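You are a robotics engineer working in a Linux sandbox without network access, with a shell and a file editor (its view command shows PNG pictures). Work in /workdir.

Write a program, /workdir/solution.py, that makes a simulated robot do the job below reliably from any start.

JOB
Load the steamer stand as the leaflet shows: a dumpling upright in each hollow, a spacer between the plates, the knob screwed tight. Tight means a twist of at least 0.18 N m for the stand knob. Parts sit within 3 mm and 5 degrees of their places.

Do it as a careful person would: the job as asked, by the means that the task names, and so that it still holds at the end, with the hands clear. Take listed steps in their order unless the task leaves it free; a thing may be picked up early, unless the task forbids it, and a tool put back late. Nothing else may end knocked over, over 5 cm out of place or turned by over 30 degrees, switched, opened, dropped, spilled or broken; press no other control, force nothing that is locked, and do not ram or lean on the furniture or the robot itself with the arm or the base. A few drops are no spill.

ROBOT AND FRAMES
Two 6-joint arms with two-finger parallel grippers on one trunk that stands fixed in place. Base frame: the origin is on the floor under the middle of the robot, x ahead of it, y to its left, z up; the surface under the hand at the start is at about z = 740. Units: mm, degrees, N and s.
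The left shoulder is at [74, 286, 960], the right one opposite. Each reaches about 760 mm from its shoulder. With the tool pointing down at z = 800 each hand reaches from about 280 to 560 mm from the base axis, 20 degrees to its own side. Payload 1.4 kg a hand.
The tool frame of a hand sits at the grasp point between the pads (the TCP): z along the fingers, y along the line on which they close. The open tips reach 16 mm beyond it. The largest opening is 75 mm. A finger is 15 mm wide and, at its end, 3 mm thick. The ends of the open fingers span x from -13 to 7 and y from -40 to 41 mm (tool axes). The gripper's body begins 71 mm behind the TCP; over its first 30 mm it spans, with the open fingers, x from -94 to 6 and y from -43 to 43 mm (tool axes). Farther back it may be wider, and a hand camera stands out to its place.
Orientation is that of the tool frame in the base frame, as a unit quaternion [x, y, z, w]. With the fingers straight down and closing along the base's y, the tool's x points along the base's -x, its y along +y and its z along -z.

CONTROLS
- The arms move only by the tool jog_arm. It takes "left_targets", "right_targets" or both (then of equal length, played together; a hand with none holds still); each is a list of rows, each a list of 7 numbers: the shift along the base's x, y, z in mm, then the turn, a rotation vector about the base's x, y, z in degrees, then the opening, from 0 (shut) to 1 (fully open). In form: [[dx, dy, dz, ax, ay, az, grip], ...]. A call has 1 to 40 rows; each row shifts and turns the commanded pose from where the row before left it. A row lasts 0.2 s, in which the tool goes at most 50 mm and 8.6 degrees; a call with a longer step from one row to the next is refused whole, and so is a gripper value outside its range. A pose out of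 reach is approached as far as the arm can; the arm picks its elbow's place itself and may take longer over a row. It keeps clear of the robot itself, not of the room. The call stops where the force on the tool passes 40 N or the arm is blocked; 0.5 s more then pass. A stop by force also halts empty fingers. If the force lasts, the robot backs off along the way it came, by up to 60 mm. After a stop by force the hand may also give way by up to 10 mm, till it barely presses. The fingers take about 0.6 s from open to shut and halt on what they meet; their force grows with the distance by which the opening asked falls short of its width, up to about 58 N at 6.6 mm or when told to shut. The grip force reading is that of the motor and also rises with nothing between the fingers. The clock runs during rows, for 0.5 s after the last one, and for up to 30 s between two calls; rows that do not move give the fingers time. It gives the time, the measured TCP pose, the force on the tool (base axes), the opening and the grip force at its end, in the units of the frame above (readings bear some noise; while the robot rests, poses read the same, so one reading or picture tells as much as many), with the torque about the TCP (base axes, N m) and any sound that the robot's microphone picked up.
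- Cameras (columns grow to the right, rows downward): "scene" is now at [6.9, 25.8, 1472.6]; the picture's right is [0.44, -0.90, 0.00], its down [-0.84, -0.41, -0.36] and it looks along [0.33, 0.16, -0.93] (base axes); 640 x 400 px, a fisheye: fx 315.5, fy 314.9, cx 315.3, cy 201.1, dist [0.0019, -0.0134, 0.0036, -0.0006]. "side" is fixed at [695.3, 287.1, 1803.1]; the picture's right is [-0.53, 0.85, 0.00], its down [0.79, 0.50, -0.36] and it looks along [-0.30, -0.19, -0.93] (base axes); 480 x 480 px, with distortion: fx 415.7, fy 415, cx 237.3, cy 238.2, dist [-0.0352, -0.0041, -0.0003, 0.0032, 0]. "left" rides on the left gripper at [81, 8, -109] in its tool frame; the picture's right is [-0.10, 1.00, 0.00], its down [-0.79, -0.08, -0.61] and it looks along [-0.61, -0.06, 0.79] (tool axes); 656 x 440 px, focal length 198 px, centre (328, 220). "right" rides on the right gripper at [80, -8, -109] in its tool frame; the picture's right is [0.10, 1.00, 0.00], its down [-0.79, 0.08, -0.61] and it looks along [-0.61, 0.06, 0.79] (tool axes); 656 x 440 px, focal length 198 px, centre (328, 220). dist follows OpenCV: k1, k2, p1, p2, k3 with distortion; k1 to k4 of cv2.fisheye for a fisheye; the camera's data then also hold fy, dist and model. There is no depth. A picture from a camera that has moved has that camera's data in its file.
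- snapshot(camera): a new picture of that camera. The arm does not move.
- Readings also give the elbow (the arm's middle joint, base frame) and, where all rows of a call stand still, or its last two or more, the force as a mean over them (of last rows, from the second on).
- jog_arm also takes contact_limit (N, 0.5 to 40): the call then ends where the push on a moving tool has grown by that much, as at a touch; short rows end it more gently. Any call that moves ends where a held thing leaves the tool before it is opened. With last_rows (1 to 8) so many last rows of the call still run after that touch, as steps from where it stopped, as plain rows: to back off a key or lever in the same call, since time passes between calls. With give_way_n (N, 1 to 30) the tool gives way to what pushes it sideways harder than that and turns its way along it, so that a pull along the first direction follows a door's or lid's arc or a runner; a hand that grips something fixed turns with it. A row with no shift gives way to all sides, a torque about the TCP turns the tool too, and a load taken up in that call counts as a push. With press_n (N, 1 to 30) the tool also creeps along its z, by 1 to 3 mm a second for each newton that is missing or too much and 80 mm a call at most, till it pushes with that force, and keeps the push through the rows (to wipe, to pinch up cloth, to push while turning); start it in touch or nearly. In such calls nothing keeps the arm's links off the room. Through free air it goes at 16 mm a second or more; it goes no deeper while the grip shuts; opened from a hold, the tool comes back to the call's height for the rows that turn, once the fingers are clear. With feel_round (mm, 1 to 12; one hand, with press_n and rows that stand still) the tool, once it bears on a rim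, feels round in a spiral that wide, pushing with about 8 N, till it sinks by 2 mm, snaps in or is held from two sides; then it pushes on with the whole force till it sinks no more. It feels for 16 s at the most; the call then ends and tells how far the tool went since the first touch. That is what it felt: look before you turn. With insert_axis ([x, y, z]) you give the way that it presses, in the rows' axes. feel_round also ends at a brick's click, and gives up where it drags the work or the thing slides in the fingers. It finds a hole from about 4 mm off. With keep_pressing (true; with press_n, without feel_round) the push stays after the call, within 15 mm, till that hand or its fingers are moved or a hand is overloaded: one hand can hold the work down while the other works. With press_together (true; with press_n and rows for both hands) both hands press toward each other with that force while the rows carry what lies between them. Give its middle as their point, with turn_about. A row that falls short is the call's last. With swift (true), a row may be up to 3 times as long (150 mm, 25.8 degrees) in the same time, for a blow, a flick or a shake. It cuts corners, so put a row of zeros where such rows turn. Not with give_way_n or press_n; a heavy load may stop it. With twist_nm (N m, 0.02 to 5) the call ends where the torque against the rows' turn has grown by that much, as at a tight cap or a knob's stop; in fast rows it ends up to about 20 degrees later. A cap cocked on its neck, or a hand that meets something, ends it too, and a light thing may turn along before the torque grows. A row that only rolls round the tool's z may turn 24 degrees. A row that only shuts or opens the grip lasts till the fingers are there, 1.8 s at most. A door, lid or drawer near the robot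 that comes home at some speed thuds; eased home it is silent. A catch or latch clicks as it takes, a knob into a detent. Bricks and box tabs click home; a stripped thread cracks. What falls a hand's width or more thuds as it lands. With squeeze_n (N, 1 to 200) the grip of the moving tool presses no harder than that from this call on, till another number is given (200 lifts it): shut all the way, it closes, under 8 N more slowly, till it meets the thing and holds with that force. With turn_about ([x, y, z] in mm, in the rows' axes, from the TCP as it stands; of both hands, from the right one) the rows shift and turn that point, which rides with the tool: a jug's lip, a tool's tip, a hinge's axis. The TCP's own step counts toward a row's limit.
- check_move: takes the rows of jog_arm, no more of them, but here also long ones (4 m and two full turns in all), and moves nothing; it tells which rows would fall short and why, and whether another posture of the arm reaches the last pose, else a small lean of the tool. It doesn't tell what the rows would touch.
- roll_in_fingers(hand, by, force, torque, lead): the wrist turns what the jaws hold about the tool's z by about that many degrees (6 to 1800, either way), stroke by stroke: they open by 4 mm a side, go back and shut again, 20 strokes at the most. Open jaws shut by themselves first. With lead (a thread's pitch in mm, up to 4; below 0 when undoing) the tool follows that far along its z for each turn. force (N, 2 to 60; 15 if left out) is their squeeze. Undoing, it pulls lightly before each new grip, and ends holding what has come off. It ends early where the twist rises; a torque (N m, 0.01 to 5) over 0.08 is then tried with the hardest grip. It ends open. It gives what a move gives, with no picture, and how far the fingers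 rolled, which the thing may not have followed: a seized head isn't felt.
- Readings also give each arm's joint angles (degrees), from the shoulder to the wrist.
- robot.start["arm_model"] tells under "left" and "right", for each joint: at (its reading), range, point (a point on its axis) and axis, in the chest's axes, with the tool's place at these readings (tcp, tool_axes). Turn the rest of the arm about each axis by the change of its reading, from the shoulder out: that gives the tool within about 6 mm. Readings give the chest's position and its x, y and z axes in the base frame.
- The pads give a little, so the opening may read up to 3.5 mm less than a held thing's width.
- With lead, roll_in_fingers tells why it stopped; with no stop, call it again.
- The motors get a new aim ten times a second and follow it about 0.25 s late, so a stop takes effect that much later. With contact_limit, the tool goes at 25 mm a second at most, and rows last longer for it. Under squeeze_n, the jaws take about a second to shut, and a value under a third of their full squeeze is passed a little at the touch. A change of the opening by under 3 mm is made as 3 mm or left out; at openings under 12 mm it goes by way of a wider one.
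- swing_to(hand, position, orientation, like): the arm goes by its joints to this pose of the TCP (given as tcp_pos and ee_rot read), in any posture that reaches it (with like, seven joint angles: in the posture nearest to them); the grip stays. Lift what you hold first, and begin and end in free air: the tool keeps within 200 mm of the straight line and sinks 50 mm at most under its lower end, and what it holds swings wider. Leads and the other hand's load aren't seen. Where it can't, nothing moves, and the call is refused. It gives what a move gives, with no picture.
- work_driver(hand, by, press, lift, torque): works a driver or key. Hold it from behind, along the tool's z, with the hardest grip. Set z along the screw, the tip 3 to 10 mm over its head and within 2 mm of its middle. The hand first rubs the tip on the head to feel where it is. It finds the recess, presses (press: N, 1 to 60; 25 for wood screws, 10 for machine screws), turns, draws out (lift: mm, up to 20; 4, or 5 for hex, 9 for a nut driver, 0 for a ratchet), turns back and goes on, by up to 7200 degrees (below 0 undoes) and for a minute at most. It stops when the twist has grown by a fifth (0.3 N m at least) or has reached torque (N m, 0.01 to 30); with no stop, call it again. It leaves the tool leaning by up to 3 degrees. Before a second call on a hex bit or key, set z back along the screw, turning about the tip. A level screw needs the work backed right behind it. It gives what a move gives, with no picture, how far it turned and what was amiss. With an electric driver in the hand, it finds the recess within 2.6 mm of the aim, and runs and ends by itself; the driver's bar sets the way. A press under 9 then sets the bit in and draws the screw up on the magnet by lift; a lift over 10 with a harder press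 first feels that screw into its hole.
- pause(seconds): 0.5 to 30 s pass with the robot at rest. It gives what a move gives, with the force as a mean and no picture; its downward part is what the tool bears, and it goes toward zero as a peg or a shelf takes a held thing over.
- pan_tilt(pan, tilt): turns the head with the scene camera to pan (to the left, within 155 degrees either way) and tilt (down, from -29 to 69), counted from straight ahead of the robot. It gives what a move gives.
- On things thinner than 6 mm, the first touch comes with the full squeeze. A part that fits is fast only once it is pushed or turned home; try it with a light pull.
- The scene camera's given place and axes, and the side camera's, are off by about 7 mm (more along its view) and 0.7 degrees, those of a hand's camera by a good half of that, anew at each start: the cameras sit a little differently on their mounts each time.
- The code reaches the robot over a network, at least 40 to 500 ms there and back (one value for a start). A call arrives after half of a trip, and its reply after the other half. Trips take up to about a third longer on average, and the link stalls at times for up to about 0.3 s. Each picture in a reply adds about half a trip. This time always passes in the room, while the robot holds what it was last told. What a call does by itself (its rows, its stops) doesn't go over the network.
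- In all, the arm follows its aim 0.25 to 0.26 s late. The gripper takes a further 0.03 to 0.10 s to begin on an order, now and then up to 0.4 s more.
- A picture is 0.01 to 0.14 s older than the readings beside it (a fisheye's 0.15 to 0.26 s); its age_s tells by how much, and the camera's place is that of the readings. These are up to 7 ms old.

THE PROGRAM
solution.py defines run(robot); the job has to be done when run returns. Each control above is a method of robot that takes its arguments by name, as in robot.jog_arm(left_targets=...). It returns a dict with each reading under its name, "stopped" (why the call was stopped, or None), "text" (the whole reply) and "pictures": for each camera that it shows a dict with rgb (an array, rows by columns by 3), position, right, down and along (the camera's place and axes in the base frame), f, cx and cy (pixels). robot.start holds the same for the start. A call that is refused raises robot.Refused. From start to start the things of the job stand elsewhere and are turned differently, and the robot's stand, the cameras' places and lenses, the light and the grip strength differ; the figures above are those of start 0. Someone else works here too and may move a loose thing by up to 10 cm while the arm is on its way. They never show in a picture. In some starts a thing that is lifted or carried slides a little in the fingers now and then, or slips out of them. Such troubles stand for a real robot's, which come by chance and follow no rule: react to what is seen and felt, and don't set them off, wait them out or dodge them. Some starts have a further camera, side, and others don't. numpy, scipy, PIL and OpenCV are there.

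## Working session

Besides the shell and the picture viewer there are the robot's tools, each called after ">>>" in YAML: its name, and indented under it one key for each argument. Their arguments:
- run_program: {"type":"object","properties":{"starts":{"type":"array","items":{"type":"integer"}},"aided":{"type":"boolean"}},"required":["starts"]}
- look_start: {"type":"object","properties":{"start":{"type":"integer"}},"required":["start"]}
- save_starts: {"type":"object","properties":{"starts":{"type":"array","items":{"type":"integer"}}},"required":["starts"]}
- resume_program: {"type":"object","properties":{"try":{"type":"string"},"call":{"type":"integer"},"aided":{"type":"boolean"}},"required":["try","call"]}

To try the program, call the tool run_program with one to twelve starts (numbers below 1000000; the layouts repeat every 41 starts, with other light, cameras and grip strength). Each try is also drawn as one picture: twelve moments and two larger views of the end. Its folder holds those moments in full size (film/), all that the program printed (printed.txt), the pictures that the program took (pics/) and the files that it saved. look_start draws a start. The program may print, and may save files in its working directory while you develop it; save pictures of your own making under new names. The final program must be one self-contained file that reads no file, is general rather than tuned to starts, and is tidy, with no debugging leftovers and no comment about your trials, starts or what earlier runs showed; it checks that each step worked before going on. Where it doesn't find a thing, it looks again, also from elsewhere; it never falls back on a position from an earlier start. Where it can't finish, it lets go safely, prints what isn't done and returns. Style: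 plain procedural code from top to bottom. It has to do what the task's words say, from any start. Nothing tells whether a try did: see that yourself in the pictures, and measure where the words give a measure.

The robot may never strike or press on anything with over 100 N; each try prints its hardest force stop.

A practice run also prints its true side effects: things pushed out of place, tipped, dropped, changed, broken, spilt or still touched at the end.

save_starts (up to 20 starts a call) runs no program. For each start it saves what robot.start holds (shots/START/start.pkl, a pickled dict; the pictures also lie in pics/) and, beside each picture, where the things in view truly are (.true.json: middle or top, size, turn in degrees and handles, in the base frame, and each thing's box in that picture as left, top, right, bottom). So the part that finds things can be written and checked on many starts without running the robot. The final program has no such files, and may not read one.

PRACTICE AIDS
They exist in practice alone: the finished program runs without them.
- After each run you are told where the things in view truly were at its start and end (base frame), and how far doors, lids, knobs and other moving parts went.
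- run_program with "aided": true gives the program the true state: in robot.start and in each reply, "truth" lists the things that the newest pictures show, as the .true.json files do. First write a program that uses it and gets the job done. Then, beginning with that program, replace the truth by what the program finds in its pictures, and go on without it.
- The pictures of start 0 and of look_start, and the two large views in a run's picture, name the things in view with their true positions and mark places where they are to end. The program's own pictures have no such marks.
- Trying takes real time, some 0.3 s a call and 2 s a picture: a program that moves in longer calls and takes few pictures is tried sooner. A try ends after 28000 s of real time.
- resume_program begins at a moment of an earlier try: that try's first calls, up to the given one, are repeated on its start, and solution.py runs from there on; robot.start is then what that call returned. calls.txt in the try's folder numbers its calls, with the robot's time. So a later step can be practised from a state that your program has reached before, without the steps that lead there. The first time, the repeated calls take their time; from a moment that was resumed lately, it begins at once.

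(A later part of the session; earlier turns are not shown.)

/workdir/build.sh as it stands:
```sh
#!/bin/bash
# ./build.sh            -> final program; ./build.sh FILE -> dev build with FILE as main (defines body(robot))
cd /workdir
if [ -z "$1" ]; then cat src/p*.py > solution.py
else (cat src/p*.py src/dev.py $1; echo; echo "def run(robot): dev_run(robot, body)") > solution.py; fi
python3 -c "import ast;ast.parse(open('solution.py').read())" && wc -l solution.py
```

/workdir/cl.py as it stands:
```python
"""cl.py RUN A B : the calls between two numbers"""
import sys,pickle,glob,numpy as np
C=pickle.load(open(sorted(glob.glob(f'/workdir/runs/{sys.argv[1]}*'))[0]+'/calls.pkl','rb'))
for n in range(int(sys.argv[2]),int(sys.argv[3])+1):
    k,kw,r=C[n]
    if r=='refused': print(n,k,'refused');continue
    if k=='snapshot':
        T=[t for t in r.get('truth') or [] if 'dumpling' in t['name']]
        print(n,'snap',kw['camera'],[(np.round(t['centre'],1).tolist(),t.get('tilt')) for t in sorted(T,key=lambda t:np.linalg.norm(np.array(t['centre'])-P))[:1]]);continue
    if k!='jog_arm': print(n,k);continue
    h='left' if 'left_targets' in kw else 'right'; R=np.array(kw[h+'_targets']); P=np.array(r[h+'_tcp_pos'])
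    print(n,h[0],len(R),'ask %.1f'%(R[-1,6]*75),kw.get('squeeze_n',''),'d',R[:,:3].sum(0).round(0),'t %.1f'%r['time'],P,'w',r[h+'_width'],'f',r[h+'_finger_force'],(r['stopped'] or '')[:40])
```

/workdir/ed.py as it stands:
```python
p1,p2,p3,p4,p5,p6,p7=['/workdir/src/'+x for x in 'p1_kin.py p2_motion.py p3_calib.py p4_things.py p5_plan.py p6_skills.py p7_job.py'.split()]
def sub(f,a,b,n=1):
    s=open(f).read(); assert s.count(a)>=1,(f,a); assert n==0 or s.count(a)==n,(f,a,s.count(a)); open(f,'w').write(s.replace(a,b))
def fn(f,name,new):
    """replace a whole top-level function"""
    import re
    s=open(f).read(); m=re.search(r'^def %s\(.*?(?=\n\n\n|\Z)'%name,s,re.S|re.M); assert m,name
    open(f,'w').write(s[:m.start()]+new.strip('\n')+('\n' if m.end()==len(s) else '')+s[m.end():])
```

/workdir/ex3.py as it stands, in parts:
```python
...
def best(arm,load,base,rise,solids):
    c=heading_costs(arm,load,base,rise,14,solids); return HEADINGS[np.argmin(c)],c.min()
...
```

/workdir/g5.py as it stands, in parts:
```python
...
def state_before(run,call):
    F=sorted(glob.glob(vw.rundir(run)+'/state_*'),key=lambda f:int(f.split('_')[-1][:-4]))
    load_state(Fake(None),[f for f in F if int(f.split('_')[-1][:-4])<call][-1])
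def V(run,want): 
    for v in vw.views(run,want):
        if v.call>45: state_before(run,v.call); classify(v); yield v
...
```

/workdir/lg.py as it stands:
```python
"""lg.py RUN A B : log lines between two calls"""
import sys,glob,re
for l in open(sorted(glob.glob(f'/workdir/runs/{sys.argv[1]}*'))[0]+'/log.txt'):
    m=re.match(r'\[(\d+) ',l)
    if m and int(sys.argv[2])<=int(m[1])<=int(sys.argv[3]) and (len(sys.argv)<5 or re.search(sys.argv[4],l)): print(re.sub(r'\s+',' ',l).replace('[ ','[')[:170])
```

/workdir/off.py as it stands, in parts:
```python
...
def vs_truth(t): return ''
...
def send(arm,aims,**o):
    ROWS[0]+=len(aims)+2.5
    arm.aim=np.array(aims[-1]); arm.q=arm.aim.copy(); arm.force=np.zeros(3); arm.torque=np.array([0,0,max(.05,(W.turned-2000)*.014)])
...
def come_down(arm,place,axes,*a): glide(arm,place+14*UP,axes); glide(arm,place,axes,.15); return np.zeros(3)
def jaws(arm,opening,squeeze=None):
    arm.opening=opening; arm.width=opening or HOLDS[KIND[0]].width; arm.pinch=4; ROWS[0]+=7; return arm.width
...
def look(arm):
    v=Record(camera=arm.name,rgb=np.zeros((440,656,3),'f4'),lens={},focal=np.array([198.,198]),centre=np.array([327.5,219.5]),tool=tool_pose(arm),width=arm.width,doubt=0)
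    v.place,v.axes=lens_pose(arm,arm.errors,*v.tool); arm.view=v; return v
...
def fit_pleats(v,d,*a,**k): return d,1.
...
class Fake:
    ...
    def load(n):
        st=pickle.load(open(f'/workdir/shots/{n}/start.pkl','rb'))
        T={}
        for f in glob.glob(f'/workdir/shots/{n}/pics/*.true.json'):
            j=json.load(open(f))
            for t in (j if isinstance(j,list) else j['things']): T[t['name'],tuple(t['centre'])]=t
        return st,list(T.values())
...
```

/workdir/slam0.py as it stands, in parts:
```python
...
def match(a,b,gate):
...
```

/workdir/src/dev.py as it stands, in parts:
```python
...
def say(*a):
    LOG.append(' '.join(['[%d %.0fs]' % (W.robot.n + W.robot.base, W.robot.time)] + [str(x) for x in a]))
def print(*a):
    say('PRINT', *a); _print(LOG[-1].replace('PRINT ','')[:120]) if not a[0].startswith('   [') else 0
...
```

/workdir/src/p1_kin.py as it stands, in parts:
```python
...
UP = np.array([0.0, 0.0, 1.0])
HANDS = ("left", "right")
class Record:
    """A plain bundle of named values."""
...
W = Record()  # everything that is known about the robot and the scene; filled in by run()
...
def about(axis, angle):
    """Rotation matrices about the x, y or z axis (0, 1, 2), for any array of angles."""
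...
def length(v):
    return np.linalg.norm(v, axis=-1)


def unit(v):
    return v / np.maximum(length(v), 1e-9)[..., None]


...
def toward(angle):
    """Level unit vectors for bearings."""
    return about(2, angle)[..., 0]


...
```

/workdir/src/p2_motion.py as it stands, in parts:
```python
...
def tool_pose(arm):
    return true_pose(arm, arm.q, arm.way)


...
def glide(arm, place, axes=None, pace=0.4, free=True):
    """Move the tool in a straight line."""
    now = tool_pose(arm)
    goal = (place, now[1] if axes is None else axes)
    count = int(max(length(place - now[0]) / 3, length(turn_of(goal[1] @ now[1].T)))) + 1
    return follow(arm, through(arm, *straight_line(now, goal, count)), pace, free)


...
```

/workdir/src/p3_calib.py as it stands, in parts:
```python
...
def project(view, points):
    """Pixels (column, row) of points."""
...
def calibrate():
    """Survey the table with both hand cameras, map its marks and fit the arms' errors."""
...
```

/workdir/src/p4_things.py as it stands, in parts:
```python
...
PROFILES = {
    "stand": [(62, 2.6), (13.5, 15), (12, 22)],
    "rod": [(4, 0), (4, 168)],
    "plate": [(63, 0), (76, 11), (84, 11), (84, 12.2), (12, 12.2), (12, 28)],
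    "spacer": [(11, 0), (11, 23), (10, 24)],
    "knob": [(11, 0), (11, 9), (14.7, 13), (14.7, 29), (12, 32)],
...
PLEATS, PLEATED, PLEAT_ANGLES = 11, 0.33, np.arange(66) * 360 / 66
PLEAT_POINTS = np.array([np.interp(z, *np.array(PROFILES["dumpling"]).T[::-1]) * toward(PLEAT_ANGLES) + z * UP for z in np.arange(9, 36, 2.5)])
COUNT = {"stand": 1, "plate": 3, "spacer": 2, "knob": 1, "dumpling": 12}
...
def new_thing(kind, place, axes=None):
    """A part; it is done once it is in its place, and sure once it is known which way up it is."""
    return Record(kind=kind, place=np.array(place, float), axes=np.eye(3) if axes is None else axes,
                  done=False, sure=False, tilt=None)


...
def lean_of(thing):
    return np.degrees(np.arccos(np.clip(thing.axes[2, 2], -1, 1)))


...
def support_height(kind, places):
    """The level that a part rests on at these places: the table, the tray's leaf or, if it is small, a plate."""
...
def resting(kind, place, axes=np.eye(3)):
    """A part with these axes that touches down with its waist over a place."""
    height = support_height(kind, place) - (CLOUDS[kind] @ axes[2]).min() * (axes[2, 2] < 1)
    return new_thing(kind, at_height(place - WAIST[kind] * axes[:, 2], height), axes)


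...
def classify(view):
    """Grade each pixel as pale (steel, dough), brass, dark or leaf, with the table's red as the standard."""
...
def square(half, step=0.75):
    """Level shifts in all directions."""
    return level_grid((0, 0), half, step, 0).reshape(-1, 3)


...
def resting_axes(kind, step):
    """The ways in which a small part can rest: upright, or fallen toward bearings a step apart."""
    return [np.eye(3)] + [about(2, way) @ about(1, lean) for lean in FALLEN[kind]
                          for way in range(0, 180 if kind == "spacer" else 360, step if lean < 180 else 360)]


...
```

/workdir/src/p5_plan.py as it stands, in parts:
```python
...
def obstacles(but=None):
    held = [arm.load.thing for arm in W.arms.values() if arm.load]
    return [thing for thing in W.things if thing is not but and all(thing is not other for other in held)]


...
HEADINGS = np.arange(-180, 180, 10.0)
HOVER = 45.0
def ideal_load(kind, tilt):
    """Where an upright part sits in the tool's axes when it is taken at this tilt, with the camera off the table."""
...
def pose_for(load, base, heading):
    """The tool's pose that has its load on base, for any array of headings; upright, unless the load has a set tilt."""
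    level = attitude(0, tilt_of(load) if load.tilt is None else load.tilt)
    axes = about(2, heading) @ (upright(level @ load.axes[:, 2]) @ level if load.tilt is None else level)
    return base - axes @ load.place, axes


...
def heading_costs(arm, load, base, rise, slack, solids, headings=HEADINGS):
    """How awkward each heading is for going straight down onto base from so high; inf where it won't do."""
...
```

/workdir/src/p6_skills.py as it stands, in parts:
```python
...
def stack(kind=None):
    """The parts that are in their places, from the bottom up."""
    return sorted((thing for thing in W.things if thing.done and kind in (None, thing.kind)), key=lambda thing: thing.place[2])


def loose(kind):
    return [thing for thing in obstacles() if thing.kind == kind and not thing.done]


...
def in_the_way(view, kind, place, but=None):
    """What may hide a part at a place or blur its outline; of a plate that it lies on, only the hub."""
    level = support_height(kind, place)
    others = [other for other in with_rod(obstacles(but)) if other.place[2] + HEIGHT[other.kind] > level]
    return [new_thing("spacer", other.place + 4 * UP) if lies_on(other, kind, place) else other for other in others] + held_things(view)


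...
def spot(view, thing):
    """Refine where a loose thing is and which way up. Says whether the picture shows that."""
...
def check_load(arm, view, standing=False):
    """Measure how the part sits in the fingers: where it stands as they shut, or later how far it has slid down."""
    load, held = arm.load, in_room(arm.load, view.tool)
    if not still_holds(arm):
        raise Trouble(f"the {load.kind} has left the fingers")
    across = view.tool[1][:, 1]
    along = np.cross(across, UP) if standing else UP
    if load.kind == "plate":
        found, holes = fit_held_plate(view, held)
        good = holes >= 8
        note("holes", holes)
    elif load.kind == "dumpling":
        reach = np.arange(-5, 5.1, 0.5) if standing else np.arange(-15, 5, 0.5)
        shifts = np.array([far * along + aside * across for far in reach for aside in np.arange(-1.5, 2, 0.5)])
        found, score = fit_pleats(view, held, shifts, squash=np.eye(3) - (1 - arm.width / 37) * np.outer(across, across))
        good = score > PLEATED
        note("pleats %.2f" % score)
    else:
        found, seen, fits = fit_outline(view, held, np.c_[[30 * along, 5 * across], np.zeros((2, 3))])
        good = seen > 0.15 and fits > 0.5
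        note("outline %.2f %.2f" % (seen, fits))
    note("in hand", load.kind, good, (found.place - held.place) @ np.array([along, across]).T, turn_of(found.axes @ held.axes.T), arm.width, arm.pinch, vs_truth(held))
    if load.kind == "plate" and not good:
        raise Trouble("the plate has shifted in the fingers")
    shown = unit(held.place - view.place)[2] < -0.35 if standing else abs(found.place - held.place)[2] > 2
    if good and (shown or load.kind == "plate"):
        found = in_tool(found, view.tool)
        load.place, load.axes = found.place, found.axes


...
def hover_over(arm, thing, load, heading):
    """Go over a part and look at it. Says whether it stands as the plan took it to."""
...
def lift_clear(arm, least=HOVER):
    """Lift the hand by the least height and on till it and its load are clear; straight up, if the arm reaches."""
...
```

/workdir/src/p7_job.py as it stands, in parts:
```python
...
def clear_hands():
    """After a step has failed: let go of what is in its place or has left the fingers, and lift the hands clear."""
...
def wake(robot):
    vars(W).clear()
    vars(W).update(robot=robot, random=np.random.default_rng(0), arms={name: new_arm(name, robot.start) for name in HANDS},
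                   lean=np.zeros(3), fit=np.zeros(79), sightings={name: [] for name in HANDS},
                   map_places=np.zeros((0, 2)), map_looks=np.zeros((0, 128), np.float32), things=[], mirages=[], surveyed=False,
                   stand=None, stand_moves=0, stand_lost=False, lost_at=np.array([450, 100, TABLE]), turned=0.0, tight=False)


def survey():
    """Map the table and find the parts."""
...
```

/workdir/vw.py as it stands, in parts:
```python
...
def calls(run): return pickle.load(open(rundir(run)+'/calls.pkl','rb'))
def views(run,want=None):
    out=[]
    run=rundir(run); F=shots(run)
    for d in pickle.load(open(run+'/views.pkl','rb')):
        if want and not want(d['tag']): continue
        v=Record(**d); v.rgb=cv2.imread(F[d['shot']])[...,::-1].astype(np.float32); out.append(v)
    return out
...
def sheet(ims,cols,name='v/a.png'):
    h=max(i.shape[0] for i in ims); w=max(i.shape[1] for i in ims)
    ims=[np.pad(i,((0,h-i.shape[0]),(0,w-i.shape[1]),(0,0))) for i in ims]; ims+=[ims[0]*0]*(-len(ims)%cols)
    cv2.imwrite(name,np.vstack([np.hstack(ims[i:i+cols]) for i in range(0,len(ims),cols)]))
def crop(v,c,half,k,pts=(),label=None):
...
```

```bash
cd /workdir; cat > pl1.py <<'E'
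from vw import *
D=pickle.load(open('pl.pkl','rb')); V=[]
for d,p,mask,run in D:
    v=Record(**d); v.rgb=v.rgb.astype('f4'); v.mask=mask.astype('f4'); V.append((v,p))
in_sight=lambda v,o:v.mask
import vw; vw.in_sight=in_sight
# average crease picture in cylinder coordinates is not needed; scan the model
prof=np.array(PROFILES['dumpling'])
def trial(dz,dr,z0=9,z1=36,sub=3):
    vw.PLEAT_POINTS=np.array([max(np.interp(z,prof[:,1],prof[:,0])+dr,.5)*toward(PLEAT_ANGLES)+(z+dz)*UP for z in np.arange(z0,z1,2.5)]); R=[]
    for v,p in V[::sub]:
        f,s=fit_pleats(v,new_thing('dumpling',p),square(7)); u=unit((p-v.place)*[1,1,0]); el=np.degrees(np.arcsin(-unit(p+20*UP-v.place)[2]))
        R.append([el,s,(p-f.place)@u,p[2]>750])
    R=np.array(R); out=''
    for lo,hi in ((0,40),(40,50),(50,57),(57,90)):
        B=R[(R[:,0]>lo)&(R[:,0]<=hi)]; out+=' | n%d s%.3f b%.1f±%.1f'%(len(B),B[:,1].mean(),B[:,2].mean(),B[:,2].std())
    print(dz,dr,z0,z1,out,flush=True)
if __name__=='__main__':
  for dz in (0,-2,-4):
    for dr in (-2,-1,0,1): trial(dz,dr)
E
time python3 pl1.py
```

```text
0 -2 9 36  | n4 s0.471 b1.0±2.6 | n14 s0.591 b-0.7±2.1 | n24 s0.585 b0.2±1.4 | n52 s0.530 b0.1±1.3
0 -1 9 36  | n4 s0.434 b2.3±2.0 | n14 s0.535 b0.5±2.6 | n24 s0.526 b1.1±1.3 | n52 s0.501 b0.6±2.0
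0 0 9 36  | n4 s0.329 b3.7±1.3 | n14 s0.426 b1.8±1.8 | n24 s0.449 b1.7±1.7 | n52 s0.466 b1.5±1.7
0 1 9 36  | n4 s0.244 b5.1±0.9 | n14 s0.311 b3.2±2.6 | n24 s0.360 b2.6±1.7 | n52 s0.400 b1.8±1.4
-2 -2 9 36  | n4 s0.469 b-1.6±3.9 | n14 s0.595 b-2.2±1.9 | n24 s0.593 b-1.6±1.6 | n52 s0.534 b-0.9±1.4
-2 -1 9 36  | n4 s0.457 b-0.2±3.2 | n14 s0.564 b-0.9±1.8 | n24 s0.544 b-0.3±2.0 | n52 s0.513 b-0.3±1.4
-2 0 9 36  | n4 s0.372 b1.0±2.5 | n14 s0.468 b-0.5±2.0 | n24 s0.476 b0.2±1.8 | n52 s0.478 b0.4±1.7
-2 1 9 36  | n4 s0.277 b2.3±1.8 | n14 s0.347 b0.6±2.5 | n24 s0.381 b0.5±1.9 | n52 s0.418 b0.8±1.5
-4 -2 9 36  | n4 s0.439 b-3.6±5.0 | n14 s0.591 b-4.6±1.9 | n24 s0.592 b-2.8±2.0 | n52 s0.536 b-1.7±2.1
-4 -1 9 36  | n4 s0.471 b-2.8±4.6 | n14 s0.584 b-3.8±1.5 | n24 s0.568 b-2.2±1.4 | n52 s0.523 b-1.3±1.5
-4 0 9 36  | n4 s0.411 b-1.6±4.0 | n14 s0.502 b-2.7±1.7 | n24 s0.502 b-1.4±1.2 | n52 s0.484 b-0.6±1.7
-4 1 9 36  | n4 s0.318 b-0.3±3.1 | n14 s0.385 b-0.8±2.3 | n24 s0.407 b-0.8±1.9 | n52 s0.438 b-0.2±1.6
real	0m27.640s
user	0m47.235s
sys	0m5.346s
```

```bash
cd /workdir; cat > pl2.py <<'E'
from pl1 import *
import vw
from scipy.optimize import minimize
ZK=[9,15,21,27,33,36]
def ev(x,Z=np.arange(9,36,2.5),sub=2,show=False,off=0):
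    r=np.interp(Z,ZK,x[:6]); vw.PLEAT_POINTS=np.array([rr*toward(PLEAT_ANGLES+x[6]*(z-20)/10)+z*UP for rr,z in zip(r,Z)]); R=[]
    for v,p in V[off::sub]:
        f,s=fit_pleats(v,new_thing('dumpling',p),square(5.25)); u=unit((p-v.place)*[1,1,0]); el=np.degrees(np.arcsin(-unit(p+20*UP-v.place)[2]))
        R.append([el,s,(p-f.place)@u,np.cross(u,p-f.place)[2]])
    R=np.array(R); out=''; pen=0
    for lo,hi in ((0,42),(42,50),(50,57),(57,90)):
        B=R[(R[:,0]>lo)&(R[:,0]<=hi)]; out+=' | n%d s%.3f b%.1f±%.1f %.1f'%(len(B),B[:,1].mean(),B[:,2].mean(),B[:,2].std(),B[:,3].mean()); pen+=len(B)/len(R)*B[:,2].mean()**2
    if show: print(np.round(x,1),out,flush=True)
    return -R[:,1].mean()+.01*pen
if __name__=='__main__':
  x=np.r_[np.interp(ZK,prof[:,1],prof[:,0])-[2,2,2,2,2,1],0]; best=ev(x,show=True)
  for step in (1,1,.5):
    for k in range(7):
        for s in (1,-1):
            while True:
                y=x.copy(); y[k]+=s*step*(2 if k==6 else 1); e=ev(y)
                if e<best: x,best=y,e
                else: break
    ev(x,show=True)
  ev(x,show=True,off=1)
  for z0,z1 in ((6.5,36),(11.5,36),(14,36),(9,33),(9,31),(14,33),(16.5,33)): print(z0,z1,end=' '); ev(x,np.arange(z0,z1,2.5),show=True)
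E
time python3 pl2.py
```

```text
[16.7 16.9 15.  10.8  4.4  2.2  0. ]  | n19 s0.441 b0.8±2.3 -0.7 | n11 s0.653 b-0.7±1.2 -0.2 | n27 s0.624 b-0.3±1.3 -0.6 | n84 s0.529 b0.0±1.3 -0.1
[15.7 16.9 15.   9.8  5.4 36.2  0. ]  | n19 s0.488 b0.3±2.6 -0.5 | n11 s0.737 b-1.1±1.2 -0.2 | n27 s0.721 b-0.6±1.3 -0.7 | n84 s0.650 b-0.2±1.5 -0.1
[13.7 16.9 15.  10.8 11.4 53.2  0. ]  | n19 s0.490 b1.8±1.9 -0.7 | n11 s0.766 b0.2±1.2 -0.3 | n27 s0.759 b0.5±1.4 -0.4 | n84 s0.703 b0.4±1.6 0.0
[13.7 16.9 14.5 10.3 11.9 53.2  0. ]  | n19 s0.490 b0.9±2.4 -0.6 | n11 s0.765 b-0.8±1.3 -0.3 | n27 s0.762 b-0.3±1.4 -0.4 | n84 s0.706 b0.0±1.7 0.0
[13.7 16.9 14.5 10.3 11.9 53.2  0. ]  | n4 s0.487 b-0.6±2.4 -2.1 | n21 s0.698 b0.1±1.6 -0.5 | n28 s0.718 b0.1±1.5 -0.3 | n88 s0.711 b-0.0±1.5 -0.0
6.5 36 [13.7 16.9 14.5 10.3 11.9 53.2  0. ]  | n19 s0.427 b0.7±2.5 -0.7 | n11 s0.672 b-0.9±1.3 -0.3 | n27 s0.707 b-0.4±1.3 -0.6 | n84 s0.689 b0.0±1.8 -0.0
11.5 36 [13.7 16.9 14.5 10.3 11.9 53.2  0. ]  | n19 s0.503 b0.7±2.6 -0.6 | n11 s0.765 b-0.8±1.3 -0.3 | n27 s0.762 b-0.3±1.4 -0.4 | n84 s0.706 b0.0±1.7 0.0
14 36 [13.7 16.9 14.5 10.3 11.9 53.2  0. ]  | n19 s0.505 b1.2±2.2 -0.5 | n11 s0.763 b-0.9±1.3 -0.3 | n27 s0.763 b-0.4±1.3 -0.7 | n84 s0.707 b-0.0±1.6 0.0
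9 33 [13.7 16.9 14.5 10.3 11.9 53.2  0. ]  | n19 s0.443 b0.7±2.5 -0.6 | n11 s0.720 b-0.7±1.3 -0.3 | n27 s0.750 b-0.3±1.4 -0.4 | n84 s0.706 b0.0±1.7 0.0
9 31 [13.7 16.9 14.5 10.3 11.9 53.2  0. ]  | n19 s0.485 b0.9±2.4 -0.6 | n11 s0.754 b-0.7±1.3 -0.3 | n27 s0.752 b-0.3±1.3 -0.7 | n84 s0.705 b0.0±1.7 -0.0
14 33 [13.7 16.9 14.5 10.3 11.9 53.2  0. ]  | n19 s0.452 b1.3±2.3 -0.5 | n11 s0.720 b-0.7±1.3 -0.3 | n27 s0.751 b-0.3±1.3 -0.7 | n84 s0.707 b-0.0±1.6 0.0
16.5 33 [13.7 16.9 14.5 10.3 11.9 53.2  0. ]  | n19 s0.449 b1.2±2.7 -0.3 | n11 s0.709 b-0.7±1.3 -0.3 | n27 s0.741 b-0.3±1.4 -0.4 | n84 s0.694 b-0.2±1.9 -0.1
real	3m53.384s
user	6m59.567s
sys	0m40.281s
```

```bash
cd /workdir; cat > pl3.py <<'E'
from pl1 import *
import vw
ZK=[9,15,21,27,33,36]
def ev(x,Z,sub=1):
    r=np.interp(Z,ZK,x); vw.PLEAT_POINTS=np.array([rr*toward(PLEAT_ANGLES)+z*UP for rr,z in zip(r,Z)]); R=[]
    for n,(v,p) in enumerate(V[::sub]):
        f,s=fit_pleats(v,new_thing('dumpling',p),square(6)); u=unit((p-v.place)*[1,1,0]); el=np.degrees(np.arcsin(-unit(p+20*UP-v.place)[2]))
        R.append([el,s,(p-f.place)@u,np.cross(u,p-f.place)[2],p[2]>750])
    R=np.array(R); out=''
    for lo,hi in ((0,42),(42,52),(52,90)):
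        B=R[(R[:,0]>lo)&(R[:,0]<=hi)]; out+=' | s%.2f %.2f b%.1f±%.1f'%(B[:,1].mean(),np.percentile(B[:,1],5),B[:,2].mean(),B[:,2].std())
    B=R[R[:,4]>0]; print(x,Z[0],Z[-1],len(Z),out,'| plate b%.1f±%.2f ±%.2f'%(B[:,2].mean(),B[:,2].std(),B[:,3].std()),flush=True)
if __name__=='__main__':
  ev(np.interp(ZK,prof[:,1],prof[:,0]).round(1),np.arange(9,36,2.5))
  for x in ([17,16.9,14.7,10.5,4.4,2.2],[17,16.9,14.7,10.5,5.4,3],[17.5,17.4,15,10.3,4.4,2.2]):
    for Z in (np.arange(14,36,2.),np.arange(14,33,2.),np.arange(14,31,2.),np.arange(16,31,1.5),np.arange(12,29,2.)): ev(x,Z)
E
time python3 pl3.py
```

```text
[18.7 18.9 17.  12.8  6.4  3.2] 9.0 34.0 11  | s0.30 0.00 b3.1±2.4 | s0.43 0.16 b2.2±1.8 | s0.45 0.09 b1.1±1.7 | plate b1.3±2.25 ±1.79
[17, 16.9, 14.7, 10.5, 4.4, 2.2] 14.0 34.0 11  | s0.45 0.00 b0.8±3.0 | s0.61 0.18 b0.1±2.1 | s0.57 0.07 b-0.0±1.7 | plate b0.4±2.25 ±1.60
[17, 16.9, 14.7, 10.5, 4.4, 2.2] 14.0 32.0 10  | s0.48 0.00 b0.9±2.9 | s0.65 0.21 b-0.3±1.9 | s0.60 0.08 b-0.0±1.8 | plate b0.4±2.31 ±1.67
[17, 16.9, 14.7, 10.5, 4.4, 2.2] 14.0 30.0 9  | s0.51 0.00 b0.7±3.1 | s0.68 0.22 b-0.3±2.0 | s0.64 0.10 b0.0±1.7 | plate b0.4±2.29 ±1.64
[17, 16.9, 14.7, 10.5, 4.4, 2.2] 16.0 29.5 10  | s0.51 0.00 b0.9±2.7 | s0.68 0.17 b0.0±1.8 | s0.65 0.10 b0.1±1.9 | plate b0.5±2.30 ±1.67
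[17, 16.9, 14.7, 10.5, 4.4, 2.2] 12.0 28.0 9  | s0.52 0.00 b0.2±2.8 | s0.71 0.23 b0.0±1.9 | s0.68 0.11 b-0.1±1.7 | plate b0.2±2.16 ±1.93
[17, 16.9, 14.7, 10.5, 5.4, 3] 14.0 34.0 11  | s0.46 0.00 b1.3±2.7 | s0.64 0.20 b0.4±2.0 | s0.60 0.07 b0.1±1.8 | plate b0.5±2.36 ±1.43
[17, 16.9, 14.7, 10.5, 5.4, 3] 14.0 32.0 10  | s0.49 0.00 b1.2±2.8 | s0.67 0.21 b0.4±2.1 | s0.63 0.08 b0.0±1.8 | plate b0.4±2.40 ±1.51
[17, 16.9, 14.7, 10.5, 5.4, 3] 14.0 30.0 9  | s0.51 0.00 b0.9±3.0 | s0.69 0.24 b0.3±2.1 | s0.66 0.09 b-0.0±2.0 | plate b0.4±2.58 ±1.57
[17, 16.9, 14.7, 10.5, 5.4, 3] 16.0 29.5 10  | s0.52 0.00 b1.1±2.5 | s0.70 0.19 b0.2±1.7 | s0.67 0.10 b0.1±1.8 | plate b0.5±2.28 ±1.85
[17, 16.9, 14.7, 10.5, 5.4, 3] 12.0 28.0 9  | s0.53 0.00 b0.4±2.9 | s0.71 0.24 b0.1±1.9 | s0.68 0.10 b-0.0±1.6 | plate b0.3±2.12 ±1.84
[17.5, 17.4, 15, 10.3, 4.4, 2.2] 14.0 34.0 11  | s0.44 0.00 b0.8±3.0 | s0.60 0.19 b0.1±2.1 | s0.55 0.07 b-0.2±1.7 | plate b0.2±2.29 ±1.78
[17.5, 17.4, 15, 10.3, 4.4, 2.2] 14.0 32.0 10  | s0.47 0.00 b0.7±3.1 | s0.64 0.20 b0.1±2.2 | s0.59 0.08 b-0.1±1.7 | plate b0.3±2.36 ±1.81
[17.5, 17.4, 15, 10.3, 4.4, 2.2] 14.0 30.0 9  | s0.49 0.00 b0.8±2.9 | s0.67 0.22 b-0.0±1.9 | s0.62 0.09 b0.0±1.8 | plate b0.5±2.35 ±1.63
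[17.5, 17.4, 15, 10.3, 4.4, 2.2] 16.0 29.5 10  | s0.50 0.00 b1.0±2.5 | s0.67 0.18 b0.1±1.7 | s0.63 0.10 b0.1±1.9 | plate b0.6±2.34 ±1.71
[17.5, 17.4, 15, 10.3, 4.4, 2.2] 12.0 28.0 9  | s0.51 0.00 b0.2±3.0 | s0.70 0.22 b0.2±2.0 | s0.65 0.11 b-0.1±1.6 | plate b0.2±2.19 ±1.95
real	1m23.989s
user	2m28.357s
sys	0m15.598s
```

```bash
cd /workdir; python3 - <<'E'
from ed import *
sub(p4,'''PLEAT_POINTS = np.array([np.interp(z, *np.array(PROFILES["dumpling"]).T[::-1]) * toward(PLEAT_ANGLES) + z * UP for z in np.arange(9, 36, 2.5)])''',
'''PLEAT_POINTS = np.array([np.interp(z, [15, 21, 27, 33], [16.9, 14.7, 10.5, 5.2]) * toward(PLEAT_ANGLES) + z * UP for z in np.arange(13, 30, 2.0)])''')
E
cat > pl4.py <<'E'
from g5 import *
import pickle,re
off.note=note=lambda *a:None
vec=lambda s:np.array(s.split(),float); R=[]; N=[]
rng=np.random.default_rng(0)
for run in sorted(glob.glob('runs/029_start*'))[::2]:
    C=pickle.load(open(run+'/calls.pkl','rb')); L=open(run+'/log.txt').read().split('\n'); want={}
    ST=[vec(m[1]) for l in L for m in [re.match(r'\[\d+ \d+s\] stack.* T \[(.*?)\] tilt 0',l)] if m]; base=np.median(ST,0)*[1,1,0]
    for l in L:
        m=re.match(r'\[(\d+) \d+s\] in hand dumpling.* T \[',l)
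        if m: want[int(m[1])]=1
    vw.rundir=lambda r,run=run:'/workdir/'+run
    for v in V(run,lambda t:t in('grip','take','nest')):
        T=[np.array(t['centre'])-20*UP-base for t in C[v.call][2].get('truth') or [] if t['name']=='rice dumpling']
        if v.call in want and T:
            p=min(T,key=lambda p:length(p+12*UP-v.tool[0]))
            if length(p+12*UP-v.tool[0])>20: continue
            across=v.tool[1][:,1]; u=unit(np.cross(across,UP)); el=np.degrees(np.arcsin(-unit(p+20*UP-v.place)[2])); row=[el,v.tag=='grip']
            shifts=np.array([far*u+a*across for far in np.arange(-6,6.1,.5) for a in np.arange(-3,3.1,.5)])
            for k in (1,.5,0):
                f,s=fit_pleats(v,new_thing('dumpling',p),shifts,squash=np.eye(3)-k*(1-v.width/37)*np.outer(across,across)); row+=[s,(p-f.place)@u]
            R.append(row)
R=np.array(R)
for g in (1,0):
  for lo,hi in ((0,25),(25,40),(40,50),(50,90)):
    B=R[(R[:,0]>lo)&(R[:,0]<=hi)&(R[:,1]==g)]
    if len(B): print(g,lo,hi,len(B),B[:,2:].mean(0),B[:,2:].std(0),B[:,2].min().round(2))
E
time python3 pl4.py
```

```text
1 0 25 3 [ 0.63 -2.55  0.54  0.68  0.41  3.01] [0.09 1.63 0.04 1.68 0.02 1.91] 0.51
1 25 40 12 [ 0.7  -0.88  0.64  2.17  0.47  4.72] [0.05 1.18 0.06 1.17 0.06 0.68] 0.63
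1 40 50 15 [ 0.72 -0.08  0.64  2.05  0.49  3.8 ] [0.05 0.87 0.06 0.97 0.06 0.96] 0.61
1 50 90 39 [ 0.71 -0.29  0.63  1.08  0.5   2.4 ] [0.09 1.23 0.07 1.32 0.06 1.44] 0.42
0 0 25 6 [ 0.58 -2.26  0.55  0.5   0.43  2.47] [0.12 3.03 0.06 2.42 0.03 2.55] 0.33
0 25 40 24 [ 0.7  -0.98  0.63  2.26  0.45  4.59] [0.05 1.61 0.07 1.53 0.08 1.2 ] 0.58
0 40 50 29 [0.71 0.03 0.62 2.03 0.45 3.7 ] [0.05 0.96 0.06 1.09 0.06 1.16] 0.61
0 50 90 76 [ 0.71 -0.28  0.62  1.13  0.47  2.64] [0.08 1.13 0.06 1.18 0.06 1.37] 0.38
real	0m23.528s
user	0m35.175s
sys	0m2.060s
```

```bash
cd /workdir; python3 - <<'E'
from ed import *
sub(p6,"(1 - arm.width / 37)","(1 - arm.width / 36.4)")
E
cat > pl5.py <<'E'
from g5 import *
import pickle,re
off.note=note=lambda *a:None
vec=lambda s:np.array(s.split(),float); R=[]; N=[]; S=[]
rng=np.random.default_rng(0)
for run in sorted(glob.glob('runs/029_start*'))[1::2]:
    C=pickle.load(open(run+'/calls.pkl','rb')); L=open(run+'/log.txt').read().split('\n'); want={}
    ST=[vec(m[1]) for l in L for m in [re.match(r'\[\d+ \d+s\] stack.* T \[(.*?)\] tilt 0',l)] if m]; base=np.median(ST,0)*[1,1,0]
    for l in L:
        m=re.match(r'\[(\d+) \d+s\] NESTED',l)
        if m: want[int(m[1])]=1
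    vw.rundir=lambda r,run=run:'/workdir/'+run
    for n,v in enumerate(V(run,lambda t:t in('nest',))):
        if v.call not in want: continue
        plate=stack('plate')[-1]
        T=[new_thing('dumpling',np.array(t['centre'])-20*UP-base) for t in C[v.call][2].get('truth') or [] if t['name']=='rice dumpling']
        T=[t for t in T if abs(t.place[2]-plate.place[2]-3)<4 and length((t.place-plate.place)[:2])<70]
        if not T: continue
        me=min(T,key=lambda t:length((t.place-v.tool[0])[:2]))
        if length((me.place-v.tool[0])[:2])>12: continue
        fixed=[o for o in in_the_way(v,'dumpling',me.place) if o.kind!='dumpling']
        rest=fixed+[t for t in T if t is not me]+[t for t in stack('dumpling') if t.place[2]>plate.place[2] and length(t.place-me.place)>20]
        sc=[fit_pleats(v,resting('dumpling',me.place,a),square(4.5),rest)[1] for a in [np.eye(3)]+[about(2,w)@about(1,l) for w in range(0,360,24) for l in (99,128)]]
        R.append([sc[0],max(sc[1::2]),max(sc[2::2])])
        if n%3==0:
            places = plate.place + square(76, 2.0)[length(square(76, 2.0)) < 76]; shifts = places - places[0]
            shifts[:, 2] = support_height("dumpling", places) - support_height("dumpling", places[0])
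            o=[fit_pleats(v, resting("dumpling", places[0], a), shifts, rest+[me]) for a in resting_axes("dumpling", 24)]
            f,s=max(o,key=lambda o:o[1]); S.append(s); print(run[-7:],v.call,'scan null %.2f up %.2f'%(s,o[0][1]),(f.place-plate.place).round(),lean_of(f).round(),len(T),len(rest))
R=np.array(R); print(len(R)); print(np.percentile(R,[0,5,50,95,100],axis=0))
E
time python3 pl5.py
```

```text
start11 130 scan null 0.49 up 0.33 [-47.   7.  37.] 128.0 2 7
start11 250 scan null 0.47 up 0.27 [25. 55. 39.] 128.0 1 2
start11 311 scan null 0.54 up 0.29 [10. 21. 39.] 128.0 3 7
start11 431 scan null 0.46 up 0.28 [-45.  15.  39.] 128.0 3 6
start13 131 scan null 0.47 up 0.30 [23. 31. 39.] 128.0 2 7
start13 266 scan null 0.45 up 0.28 [-44. -42.  39.] 128.0 1 2
start16 136 scan null 0.48 up 0.30 [38. 32. 39.] 128.0 1 5
start16 199 scan null 0.52 up 0.31 [21. 17. 39.] 128.0 4 11
start16 322 scan null 0.44 up 0.25 [-67.  12.  39.] 128.0 2 4
start16 452 scan null 0.40 up 0.24 [-39. -15.  30.] 128.0 1 2
start16 522 scan null 0.44 up 0.22 [-73.   1.  39.] 128.0 3 6
_start4 116 scan null 0.45 up 0.40 [ 54. -32.  39.] 128.0 2 7
_start4 257 scan null 0.45 up 0.35 [32. 55. 39.] 128.0 1 2
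_start4 395 scan null 0.48 up 0.35 [56.  6. 39.] 128.0 4 8
_start4 521 scan null 0.51 up 0.40 [-44. -56.  39.] 128.0 2 5
_start6 138 scan null 0.48 up 0.28 [-35.  12.  39.] 128.0 2 7
_start6 283 scan null 0.56 up 0.34 [-59. -33.  39.] 128.0 1 2
_start6 346 scan null 0.50 up 0.30 [24. 13. 39.] 128.0 3 7
_start6 464 scan null 0.45 up 0.28 [-55.  39.  39.] 128.0 3 6
_start8 136 scan null 0.48 up 0.30 [-25.  47.  39.] 128.0 2 7
_start8 268 scan null 0.48 up 0.36 [-43. -42.  39.] 128.0 1 2
_start8 330 scan null 0.47 up 0.25 [25. 15. 39.] 128.0 3 6
_start8 452 scan null 0.48 up 0.26 [-17. -81.  39.] 128.0 1 3
65
[[0.48 0.2  0.26]
 [0.55 0.21 0.29]
 [0.72 0.26 0.34]
 [0.8  0.3  0.39]
 [0.82 0.34 0.4 ]]
real	0m48.310s
user	1m27.907s
sys	0m2.247s
```

```bash
cd /workdir; python3 lg.py 029_start5 436 520 | cut -c1-190; ls runs/029_start5/state*| tail -12
```

```text
[437 907s] spot dumpling True (array([301.71, -153.55, 744. ]), array([-1.19, 2.06, 0. ]), 0) 1.00 0.85 0.46 doubt 0.21 T [3.3 -2.5 0. ] tilt 0 
[439 913s] down [-0.27 0.87 0.39] [1.8 -4. 0. ] 
[443 918s] grip [0.46 1.28 -0.68] 31.4 2.3 
[443 918s] pleats 0.53 
[443 918s] in hand dumpling True [0.79 0.19] [0. 0. 0.] 31.4 2.3 T [3.3 -2.6 0. ] tilt 1 
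[445 921s] pleats 0.50 
[445 921s] in hand dumpling True [-0.19 0.03] [0. 0. 0.] 31.4 2.9 T [2.5 -2.3 0.6] tilt 1 
[446 926s] PRINT [446] stopped in row 9 (left hand): the held thing left the tool; the commanded pose is now the measured one 
[446 926s] PRINT Trying again: the left arm stopped short: stopped in row 9 (left hand): the held thing left the tool; the commanded pose is now the measured one. 
[446 926s] == stack 15 
[450 930s] found dumpling [385.53 -33.24 744. ] 0.0 T [5.5 2.2 -7. ] tilt 125 
[450 930s] FETCH dumpling [385.53 -33.24 744. ] left tilt 12 pick -40 cost 8.9 
[454 937s] identify dumpling ['-0.03 128 59', '-0.07 128 72', '-0.08 128 36', '-0.09 128 84'] -0.25 
[454 937s] spot dumpling False False 1.00 1.00 0.08 doubt 0.16 T [5.5 2.2 -7. ] tilt 125 
[459 956s] identify dumpling ['-0.04 128 0', '-0.04 128 -12', '-0.05 128 -168', '-0.07 128 12'] -0.23 
[459 956s] spot dumpling False False 1.00 1.00 0.10 doubt 0.20 T [5.5 2.2 -7. ] tilt 125 
[463 967s] identify dumpling ['0.12 128 24', '0.09 128 36', '0.05 128 48', '0.04 128 12'] -0.23 
[463 967s] spot dumpling True (array([373.98, -38.6 , 770.71]), array([-11.55, -5.37, 26.71]), 128) 1.00 0.51 0.14 doubt 0.25 T [2.6 1.2 -1.4] tilt 125 
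[463 967s] UPRIGHT dumpling [373.98 -38.6 770.71] 128.0 24.000000000000004 -> [366. -32. 770.71] right 0 0 0 150.0 cost 4.0 12.5 
[467 981s] spot dumpling True (array([374.17, -35.06, 770.71]), array([0.2 , 3.54, 0. ]), 128) 1.00 1.00 0.28 doubt 0.14 T [2.4 -2.3 -1.4] tilt 125 
[469 986s] down [-0.85 -0.59 -0.01] [-1.3 -1.6 0. ] 
[473 992s] grip [1.79 0.21 1.31] 30.7 3.8 
[473 992s] pleats 0.20 
[473 992s] in hand dumpling False [-3.5 0.86] [0. 0. 0.] 30.7 3.8 T [2.3 -2.2 -1.4] tilt 125 
[475 995s] pleats 0.20 
[475 995s] in hand dumpling False [-4.35 1.02] [0. 0. 0.] 30.7 3.7 T [3. -1.1 -0.9] tilt 125 
[477 1003s] pleats 0.17 
[477 1003s] in hand dumpling False [0.29 -0.5 ] [0. 0. 0.] 30.7 4.2 T [2.6 0.9 -1.5] tilt 126 
[479 1008s] touch [-2.51 -0.64 -0.68 -0.44 0.25 0.09] [0. -0.3 3.9] 
[483 1013s] identify dumpling ['-0.09 128 -48', '-0.10 128 -36', '-0.11 128 119', '-0.12 128 108'] -0.24 
[483 1013s] spot dumpling False False 1.00 1.00 0.19 doubt 0.83 T [3.2 -0.1 -1.4] tilt 125 
[487 1025s] spot dumpling True (array([368.47, -27.83, 770.71]), array([4.97, 4.84, 0. ]), 128) 1.00 0.96 0.44 doubt 0.17 T [-1.8 -5. -1.4] tilt 125 
[487 1025s] UPRIGHT dumpling [368.47 -27.83 770.71] 128.0 150.34030072256567 -> [334. -32. 751.76] right 50 -40 180 -40.0 cost 4.6 7.5 
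[491 1036s] identify dumpling ['-0.06 128 144', '-0.07 128 132', '-0.16 128 119', '-0.20 128 -144'] -0.21 
[491 1036s] spot dumpling False False 1.00 0.75 0.27 doubt inf T [-1.8 -5. -1.4] tilt 125 
[495 1046s] spot dumpling True (array([367.69, -27.87, 770.71]), array([-0.78, -0.04, 0. ]), 128) 1.00 0.96 0.39 doubt 0.21 T [-1. -4.9 -1.4] tilt 125 
[495 1046s] UPRIGHT dumpling [367.69 -27.87 770.71] 128.0 150.34030072256567 -> [334. -32. 751.76] right 50 -40 180 -40.0 cost 4.6 7.5 
[499 1057s] identify dumpling ['-0.08 128 132', '-0.09 128 144', '-0.16 128 -120', '-0.17 128 -131'] -0.22 
[499 1057s] spot dumpling False False 1.00 0.78 0.26 doubt inf T [-1. -4.9 -1.4] tilt 125 
[503 1067s] spot dumpling True (array([367.31, -28.22, 770.71]), array([-0.38, -0.35, 0. ]), 128) 1.00 0.96 0.39 doubt 0.17 T [-0.6 -4.6 -1.4] tilt 125 
[503 1067s] UPRIGHT dumpling [367.31 -28.22 770.71] 128.0 150.34030072256567 -> [334. -32. 751.76] right 50 -40 180 -40.0 cost 4.6 7.5 
[507 1077s] identify dumpling ['-0.08 128 144', '-0.09 128 132', '-0.14 128 119', '-0.17 128 -120'] -0.20 
[507 1077s] spot dumpling False False 1.00 0.86 0.23 doubt inf T [-0.6 -4.6 -1.4] tilt 125 
[511 1087s] spot dumpling True (array([367.95, -28. , 770.71]), array([0.64, 0.23, 0. ]), 128) 1.00 0.96 0.41 doubt 0.16 T [-1.3 -4.8 -1.4] tilt 125 
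[511 1087s] UPRIGHT dumpling [367.95 -28. 770.71] 128.0 150.34030072256567 -> [334. -32. 751.76] right 50 -40 180 -40.0 cost 4.6 7.5 
[515 1099s] identify dumpling ['-0.08 128 144', '-0.10 128 132', '-0.14 128 -120', '-0.17 128 119'] -0.19 
[515 1099s] spot dumpling False False 1.00 0.84 0.24 doubt inf T [-1.3 -4.8 -1.4] tilt 125 
[519 1108s] spot dumpling True (array([368. , -27.96, 770.71]), array([0.05, 0.04, 0. ]), 128) 1.00 0.96 0.42 doubt 0.16 T [-1.3 -4.8 -1.4] tilt 125 
[519 1108s] UPRIGHT dumpling [368. -27.96 770.71] 128.0 150.34030072256567 -> [334. -32. 751.76] right 50 -40 180 -40.0 cost 4.6 7.5 
runs/029_start5/state_13_377.pkl
runs/029_start5/state_14_407.pkl
runs/029_start5/state_14_411.pkl
runs/029_start5/state_15_1037.pkl
runs/029_start5/state_15_433.pkl
runs/029_start5/state_15_446.pkl
runs/029_start5/state_15_551.pkl
runs/029_start5/state_15_632.pkl
runs/029_start5/state_15_713.pkl
runs/029_start5/state_15_794.pkl
runs/029_start5/state_15_875.pkl
runs/029_start5/state_15_956.pkl
```

```bash
cd /workdir; cat > fd1.py <<'E'
from g5 import *
import pickle,re
off.note=note=lambda *a:None
def fallen_views(runs):
  for run in runs:
    run='runs/'+run; C=pickle.load(open(run+'/calls.pkl','rb')); vw.rundir=lambda r,run=run:'/workdir/'+run; seen=[]
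    for v in vw.views(run):
        if v.camera not in HANDS or v.call<45: continue
        for t in C[v.call][2].get('truth') or []:
            if t['name']=='rice dumpling' and t['tilt']>40:
                c=np.array(t['centre']); o=c-v.place
                key=(tuple(c),tuple(np.round(v.place/15)))
                if length(o)<260 and unit(o)@v.axes[:,2]>.6 and key not in seen:
                    seen.append(key); state_before(run,v.call); classify(v); yield run,v,t
if __name__=='__main__':
    ims=[]
    for run,v,t in fallen_views(['029_start5','024_start3','024_start4','024_start5','023_start4']):
        c=np.array(t['centre']); print(run[5:],v.call,v.tag,t['centre'],t['tilt'],t['yaw'],t['size'],t['foot_top_z'],'el %.0f'%np.degrees(np.arcsin(-unit(c-v.place)[2])),'%.0f'%length(c-v.place))
        ims.append(crop(v,project(v,c),40,2,label='%s %d'%(run[5:8]+run[-1],v.call)))
    sheet(ims[:54],9)
E
python3 fd1.py | awk 'NR<=54' | cut -c1-140
```

```text
029_start5 454 hover_over [391.0, -31.0, 757.0] 125 -162.0 [38.0, 36.0, 40.0] [729.0, 785.0] el 53 187Traceback (most recent call last):
  File "/workdir/fd1.py", line 19, in <module>
    ims.append(crop(v,project(v,c),40,2,label='%s %d'%(run[5:8]+run[-1],v.call)))
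               ^^^^
NameError: name 'crop' is not defined
```

```bash
cd /workdir; sed -i 's/ims.append(crop/ims.append(vw.crop/; s/    sheet(ims\[:54\],9)/    vw.sheet(ims[:54],9)/' fd1.py; python3 fd1.py | awk 'NR<=54' | cut -c1-120 | sed 's/\[38.0, 36.0, 40.0\]//; s/\.0//g'
```

```text
029_start5 454 hover_over [391, -31, 757] 125 -162  [729, 785] el 53 187
029_start5 459 views_of [391, -31, 757] 125 -162  [729, 785] el 61 185
029_start5 463 views_of [391, -31, 757] 125 -162  [729, 785] el 64 182
029_start5 467 hover_over [391, -31, 757] 125 -162  [729, 785] el 61 195
029_start5 473 grip [391, -31, 757] 125 -162  [729, 785] el 56 158
029_start5 475 take [390, -31, 801] 125 -162  [772, 829] el 55 158
029_start5 477 put_down [353, -24, 800] 126 -36  [772, 829] el 57 157
029_start5 483 put_down [353, -25, 757] 125 -36  [729, 785] el 64 197
029_start5 487 views_of [353, -25, 757] 125 -36  [729, 785] el 64 194
029_start5 491 hover_over [353, -25, 757] 125 -36  [729, 785] el 24 156
029_start5 543 views_of [353, -25, 757] 125 -36  [729, 785] el 66 189
029_start5 693 hover_over [353, -25, 757] 125 -36  [729, 785] el 24 157
024_start5 147 search_views [366, 157, 782] 99 21  [753, 811] el 66 188
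024_start5 150 views_of [366, 157, 782] 99 21  [753, 811] el 61 249
024_start5 153 hover_over [366, 157, 782] 99 21  [753, 811] el 22 198
024_start5 156 views_of [366, 157, 782] 99 21  [753, 811] el 67 199
023_start4 116 grip [445, 38, 754] 128 -158  [727, 780] el 34 242
023_start4 130 hover_over [445, 38, 754] 128 -158  [727, 780] el 66 192
```

View /workdir/v/a.png

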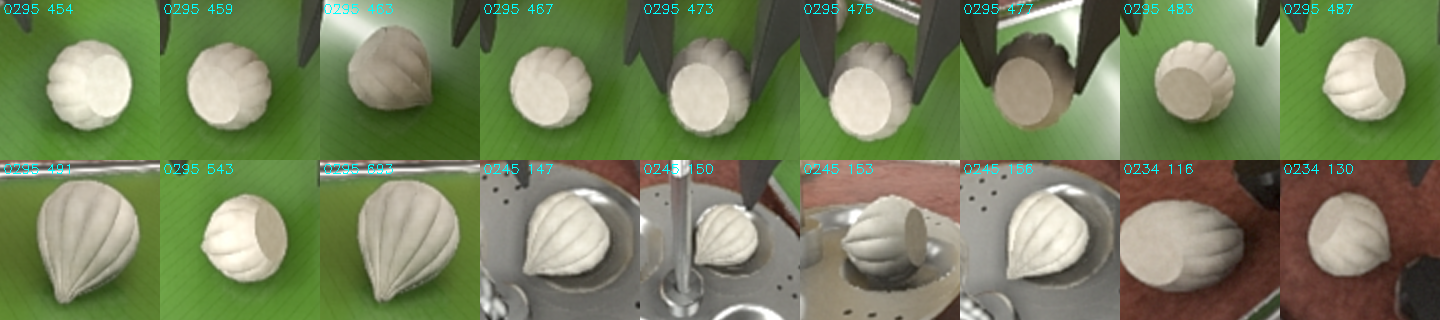

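```bash
cd /workdir
cat > ex9.py <<'E'
def raw(arm,opening,rows=1,sq=None):
    arm.opening=opening; o={} if sq in (None,arm.squeeze) else {'squeeze_n':sq}; arm.squeeze=sq or arm.squeeze
    try: send(arm,[arm.aim]*rows,**o); return ''
    except Trouble: return '!'
def shut(arm,v):
    jaws(arm,0,3); w=arm.width; s=''
    if v=='ask200': s+=raw(arm,w-.4,1,200)
    if v=='ask9': s+=raw(arm,w-.4,1,9)
    return s+('(%.1f)'%w if abs(w-arm.width)>.6 else '')
VARIANTS=['zero','ask200','ask9']
def tryglide(*a):
    try: glide(*a); return ''
    except NoWay: raise
    except Trouble: return '!'
def body(robot):
    wake(robot); calibrate(); survey(); rng=np.random.default_rng(int(abs(W.stand.place[0])*100)); k=rng.integers(6)
    for n,d in enumerate(sorted(loose('dumpling'),key=lambda d:length(d.place-W.arms['right'].foot))):
        v=VARIANTS[(n+k)%3]; best=(np.inf,)
        for arm in sorted(W.arms.values(),key=lambda a:length(a.foot-d.place)):
            for tilt in [0,12,24,35,45]:
                load=ideal_load('dumpling',tilt); c=heading_costs(arm,load,d.place,HOVER,12,obstacles(d))
                if c.min()<12 and not np.isfinite(best[0]): best=c.min(),arm,load,HEADINGS[np.argmin(c)],tilt
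        if not np.isfinite(best[0]): continue
        _,arm,load,h,tilt=best; out=[]; N=0; W_=[]
        try:
            hover_over(arm,d,load,h); p,a=pose_for(load,d.place,h); come_down(arm,p,a,(2.5,2.2),load.place)
            for i in range(10):
                s=shut(arm,v); w,f=arm.width,arm.pinch; W_.append(w); event=False
                if w<28.5 or s: out.append('%d:first%.1f/%.1f%s'%(i,w,f,s))
                if w>26:
                    now=tool_pose(arm)[0]; s=tryglide(arm,now+25*UP,a,.3); w2,f2=arm.width,arm.pinch; s2=tryglide(arm,now+15*UP,a,.1); N+=1
                    if abs(arm.width-w)>.6 or abs(w2-w)>.6 or abs(arm.pinch-f)>1.7 or s or s2:
                        event=True; view=look(arm); held=new_thing('dumpling',d.place+tool_pose(arm)[0]-now)
                        out.append('%d:%.1f/%.1f>%s%.1f/%.1f>%s%.1f/%.1f %s'%(i,w,f,s,w2,f2,s2,arm.width,arm.pinch,vs_truth(held)))
                    tryglide(arm,now+(6 if event else .5)*UP,a,.3)
                jaws(arm,50)
                if event or i==4: lift_clear(arm); spot(look(arm),d); p,a=pose_for(load,d.place,h); come_down(arm,p,a,(2.5,2.2),load.place)
                else: glide(arm,p+(-1)**i*rng.uniform(0,1.5)*a[:,1]+rng.uniform(-1,1.5)*UP,a,.3)
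                if lean_of(d)>20: break
            lift_clear(arm)
        except Trouble as e:
            out.append('TROUBLE %s'%(str(e)[-40:]))
            with suppress(Trouble): clear_hands()
        say('G',v,d.place[:2].round(),tilt,N,'w %.1f %.1f'%(np.median(W_[:3] or [0]),np.median(W_[-3:] or [0])),' | '.join(out))
E
./build.sh ex9.py
```

```text
2336 solution.py
```

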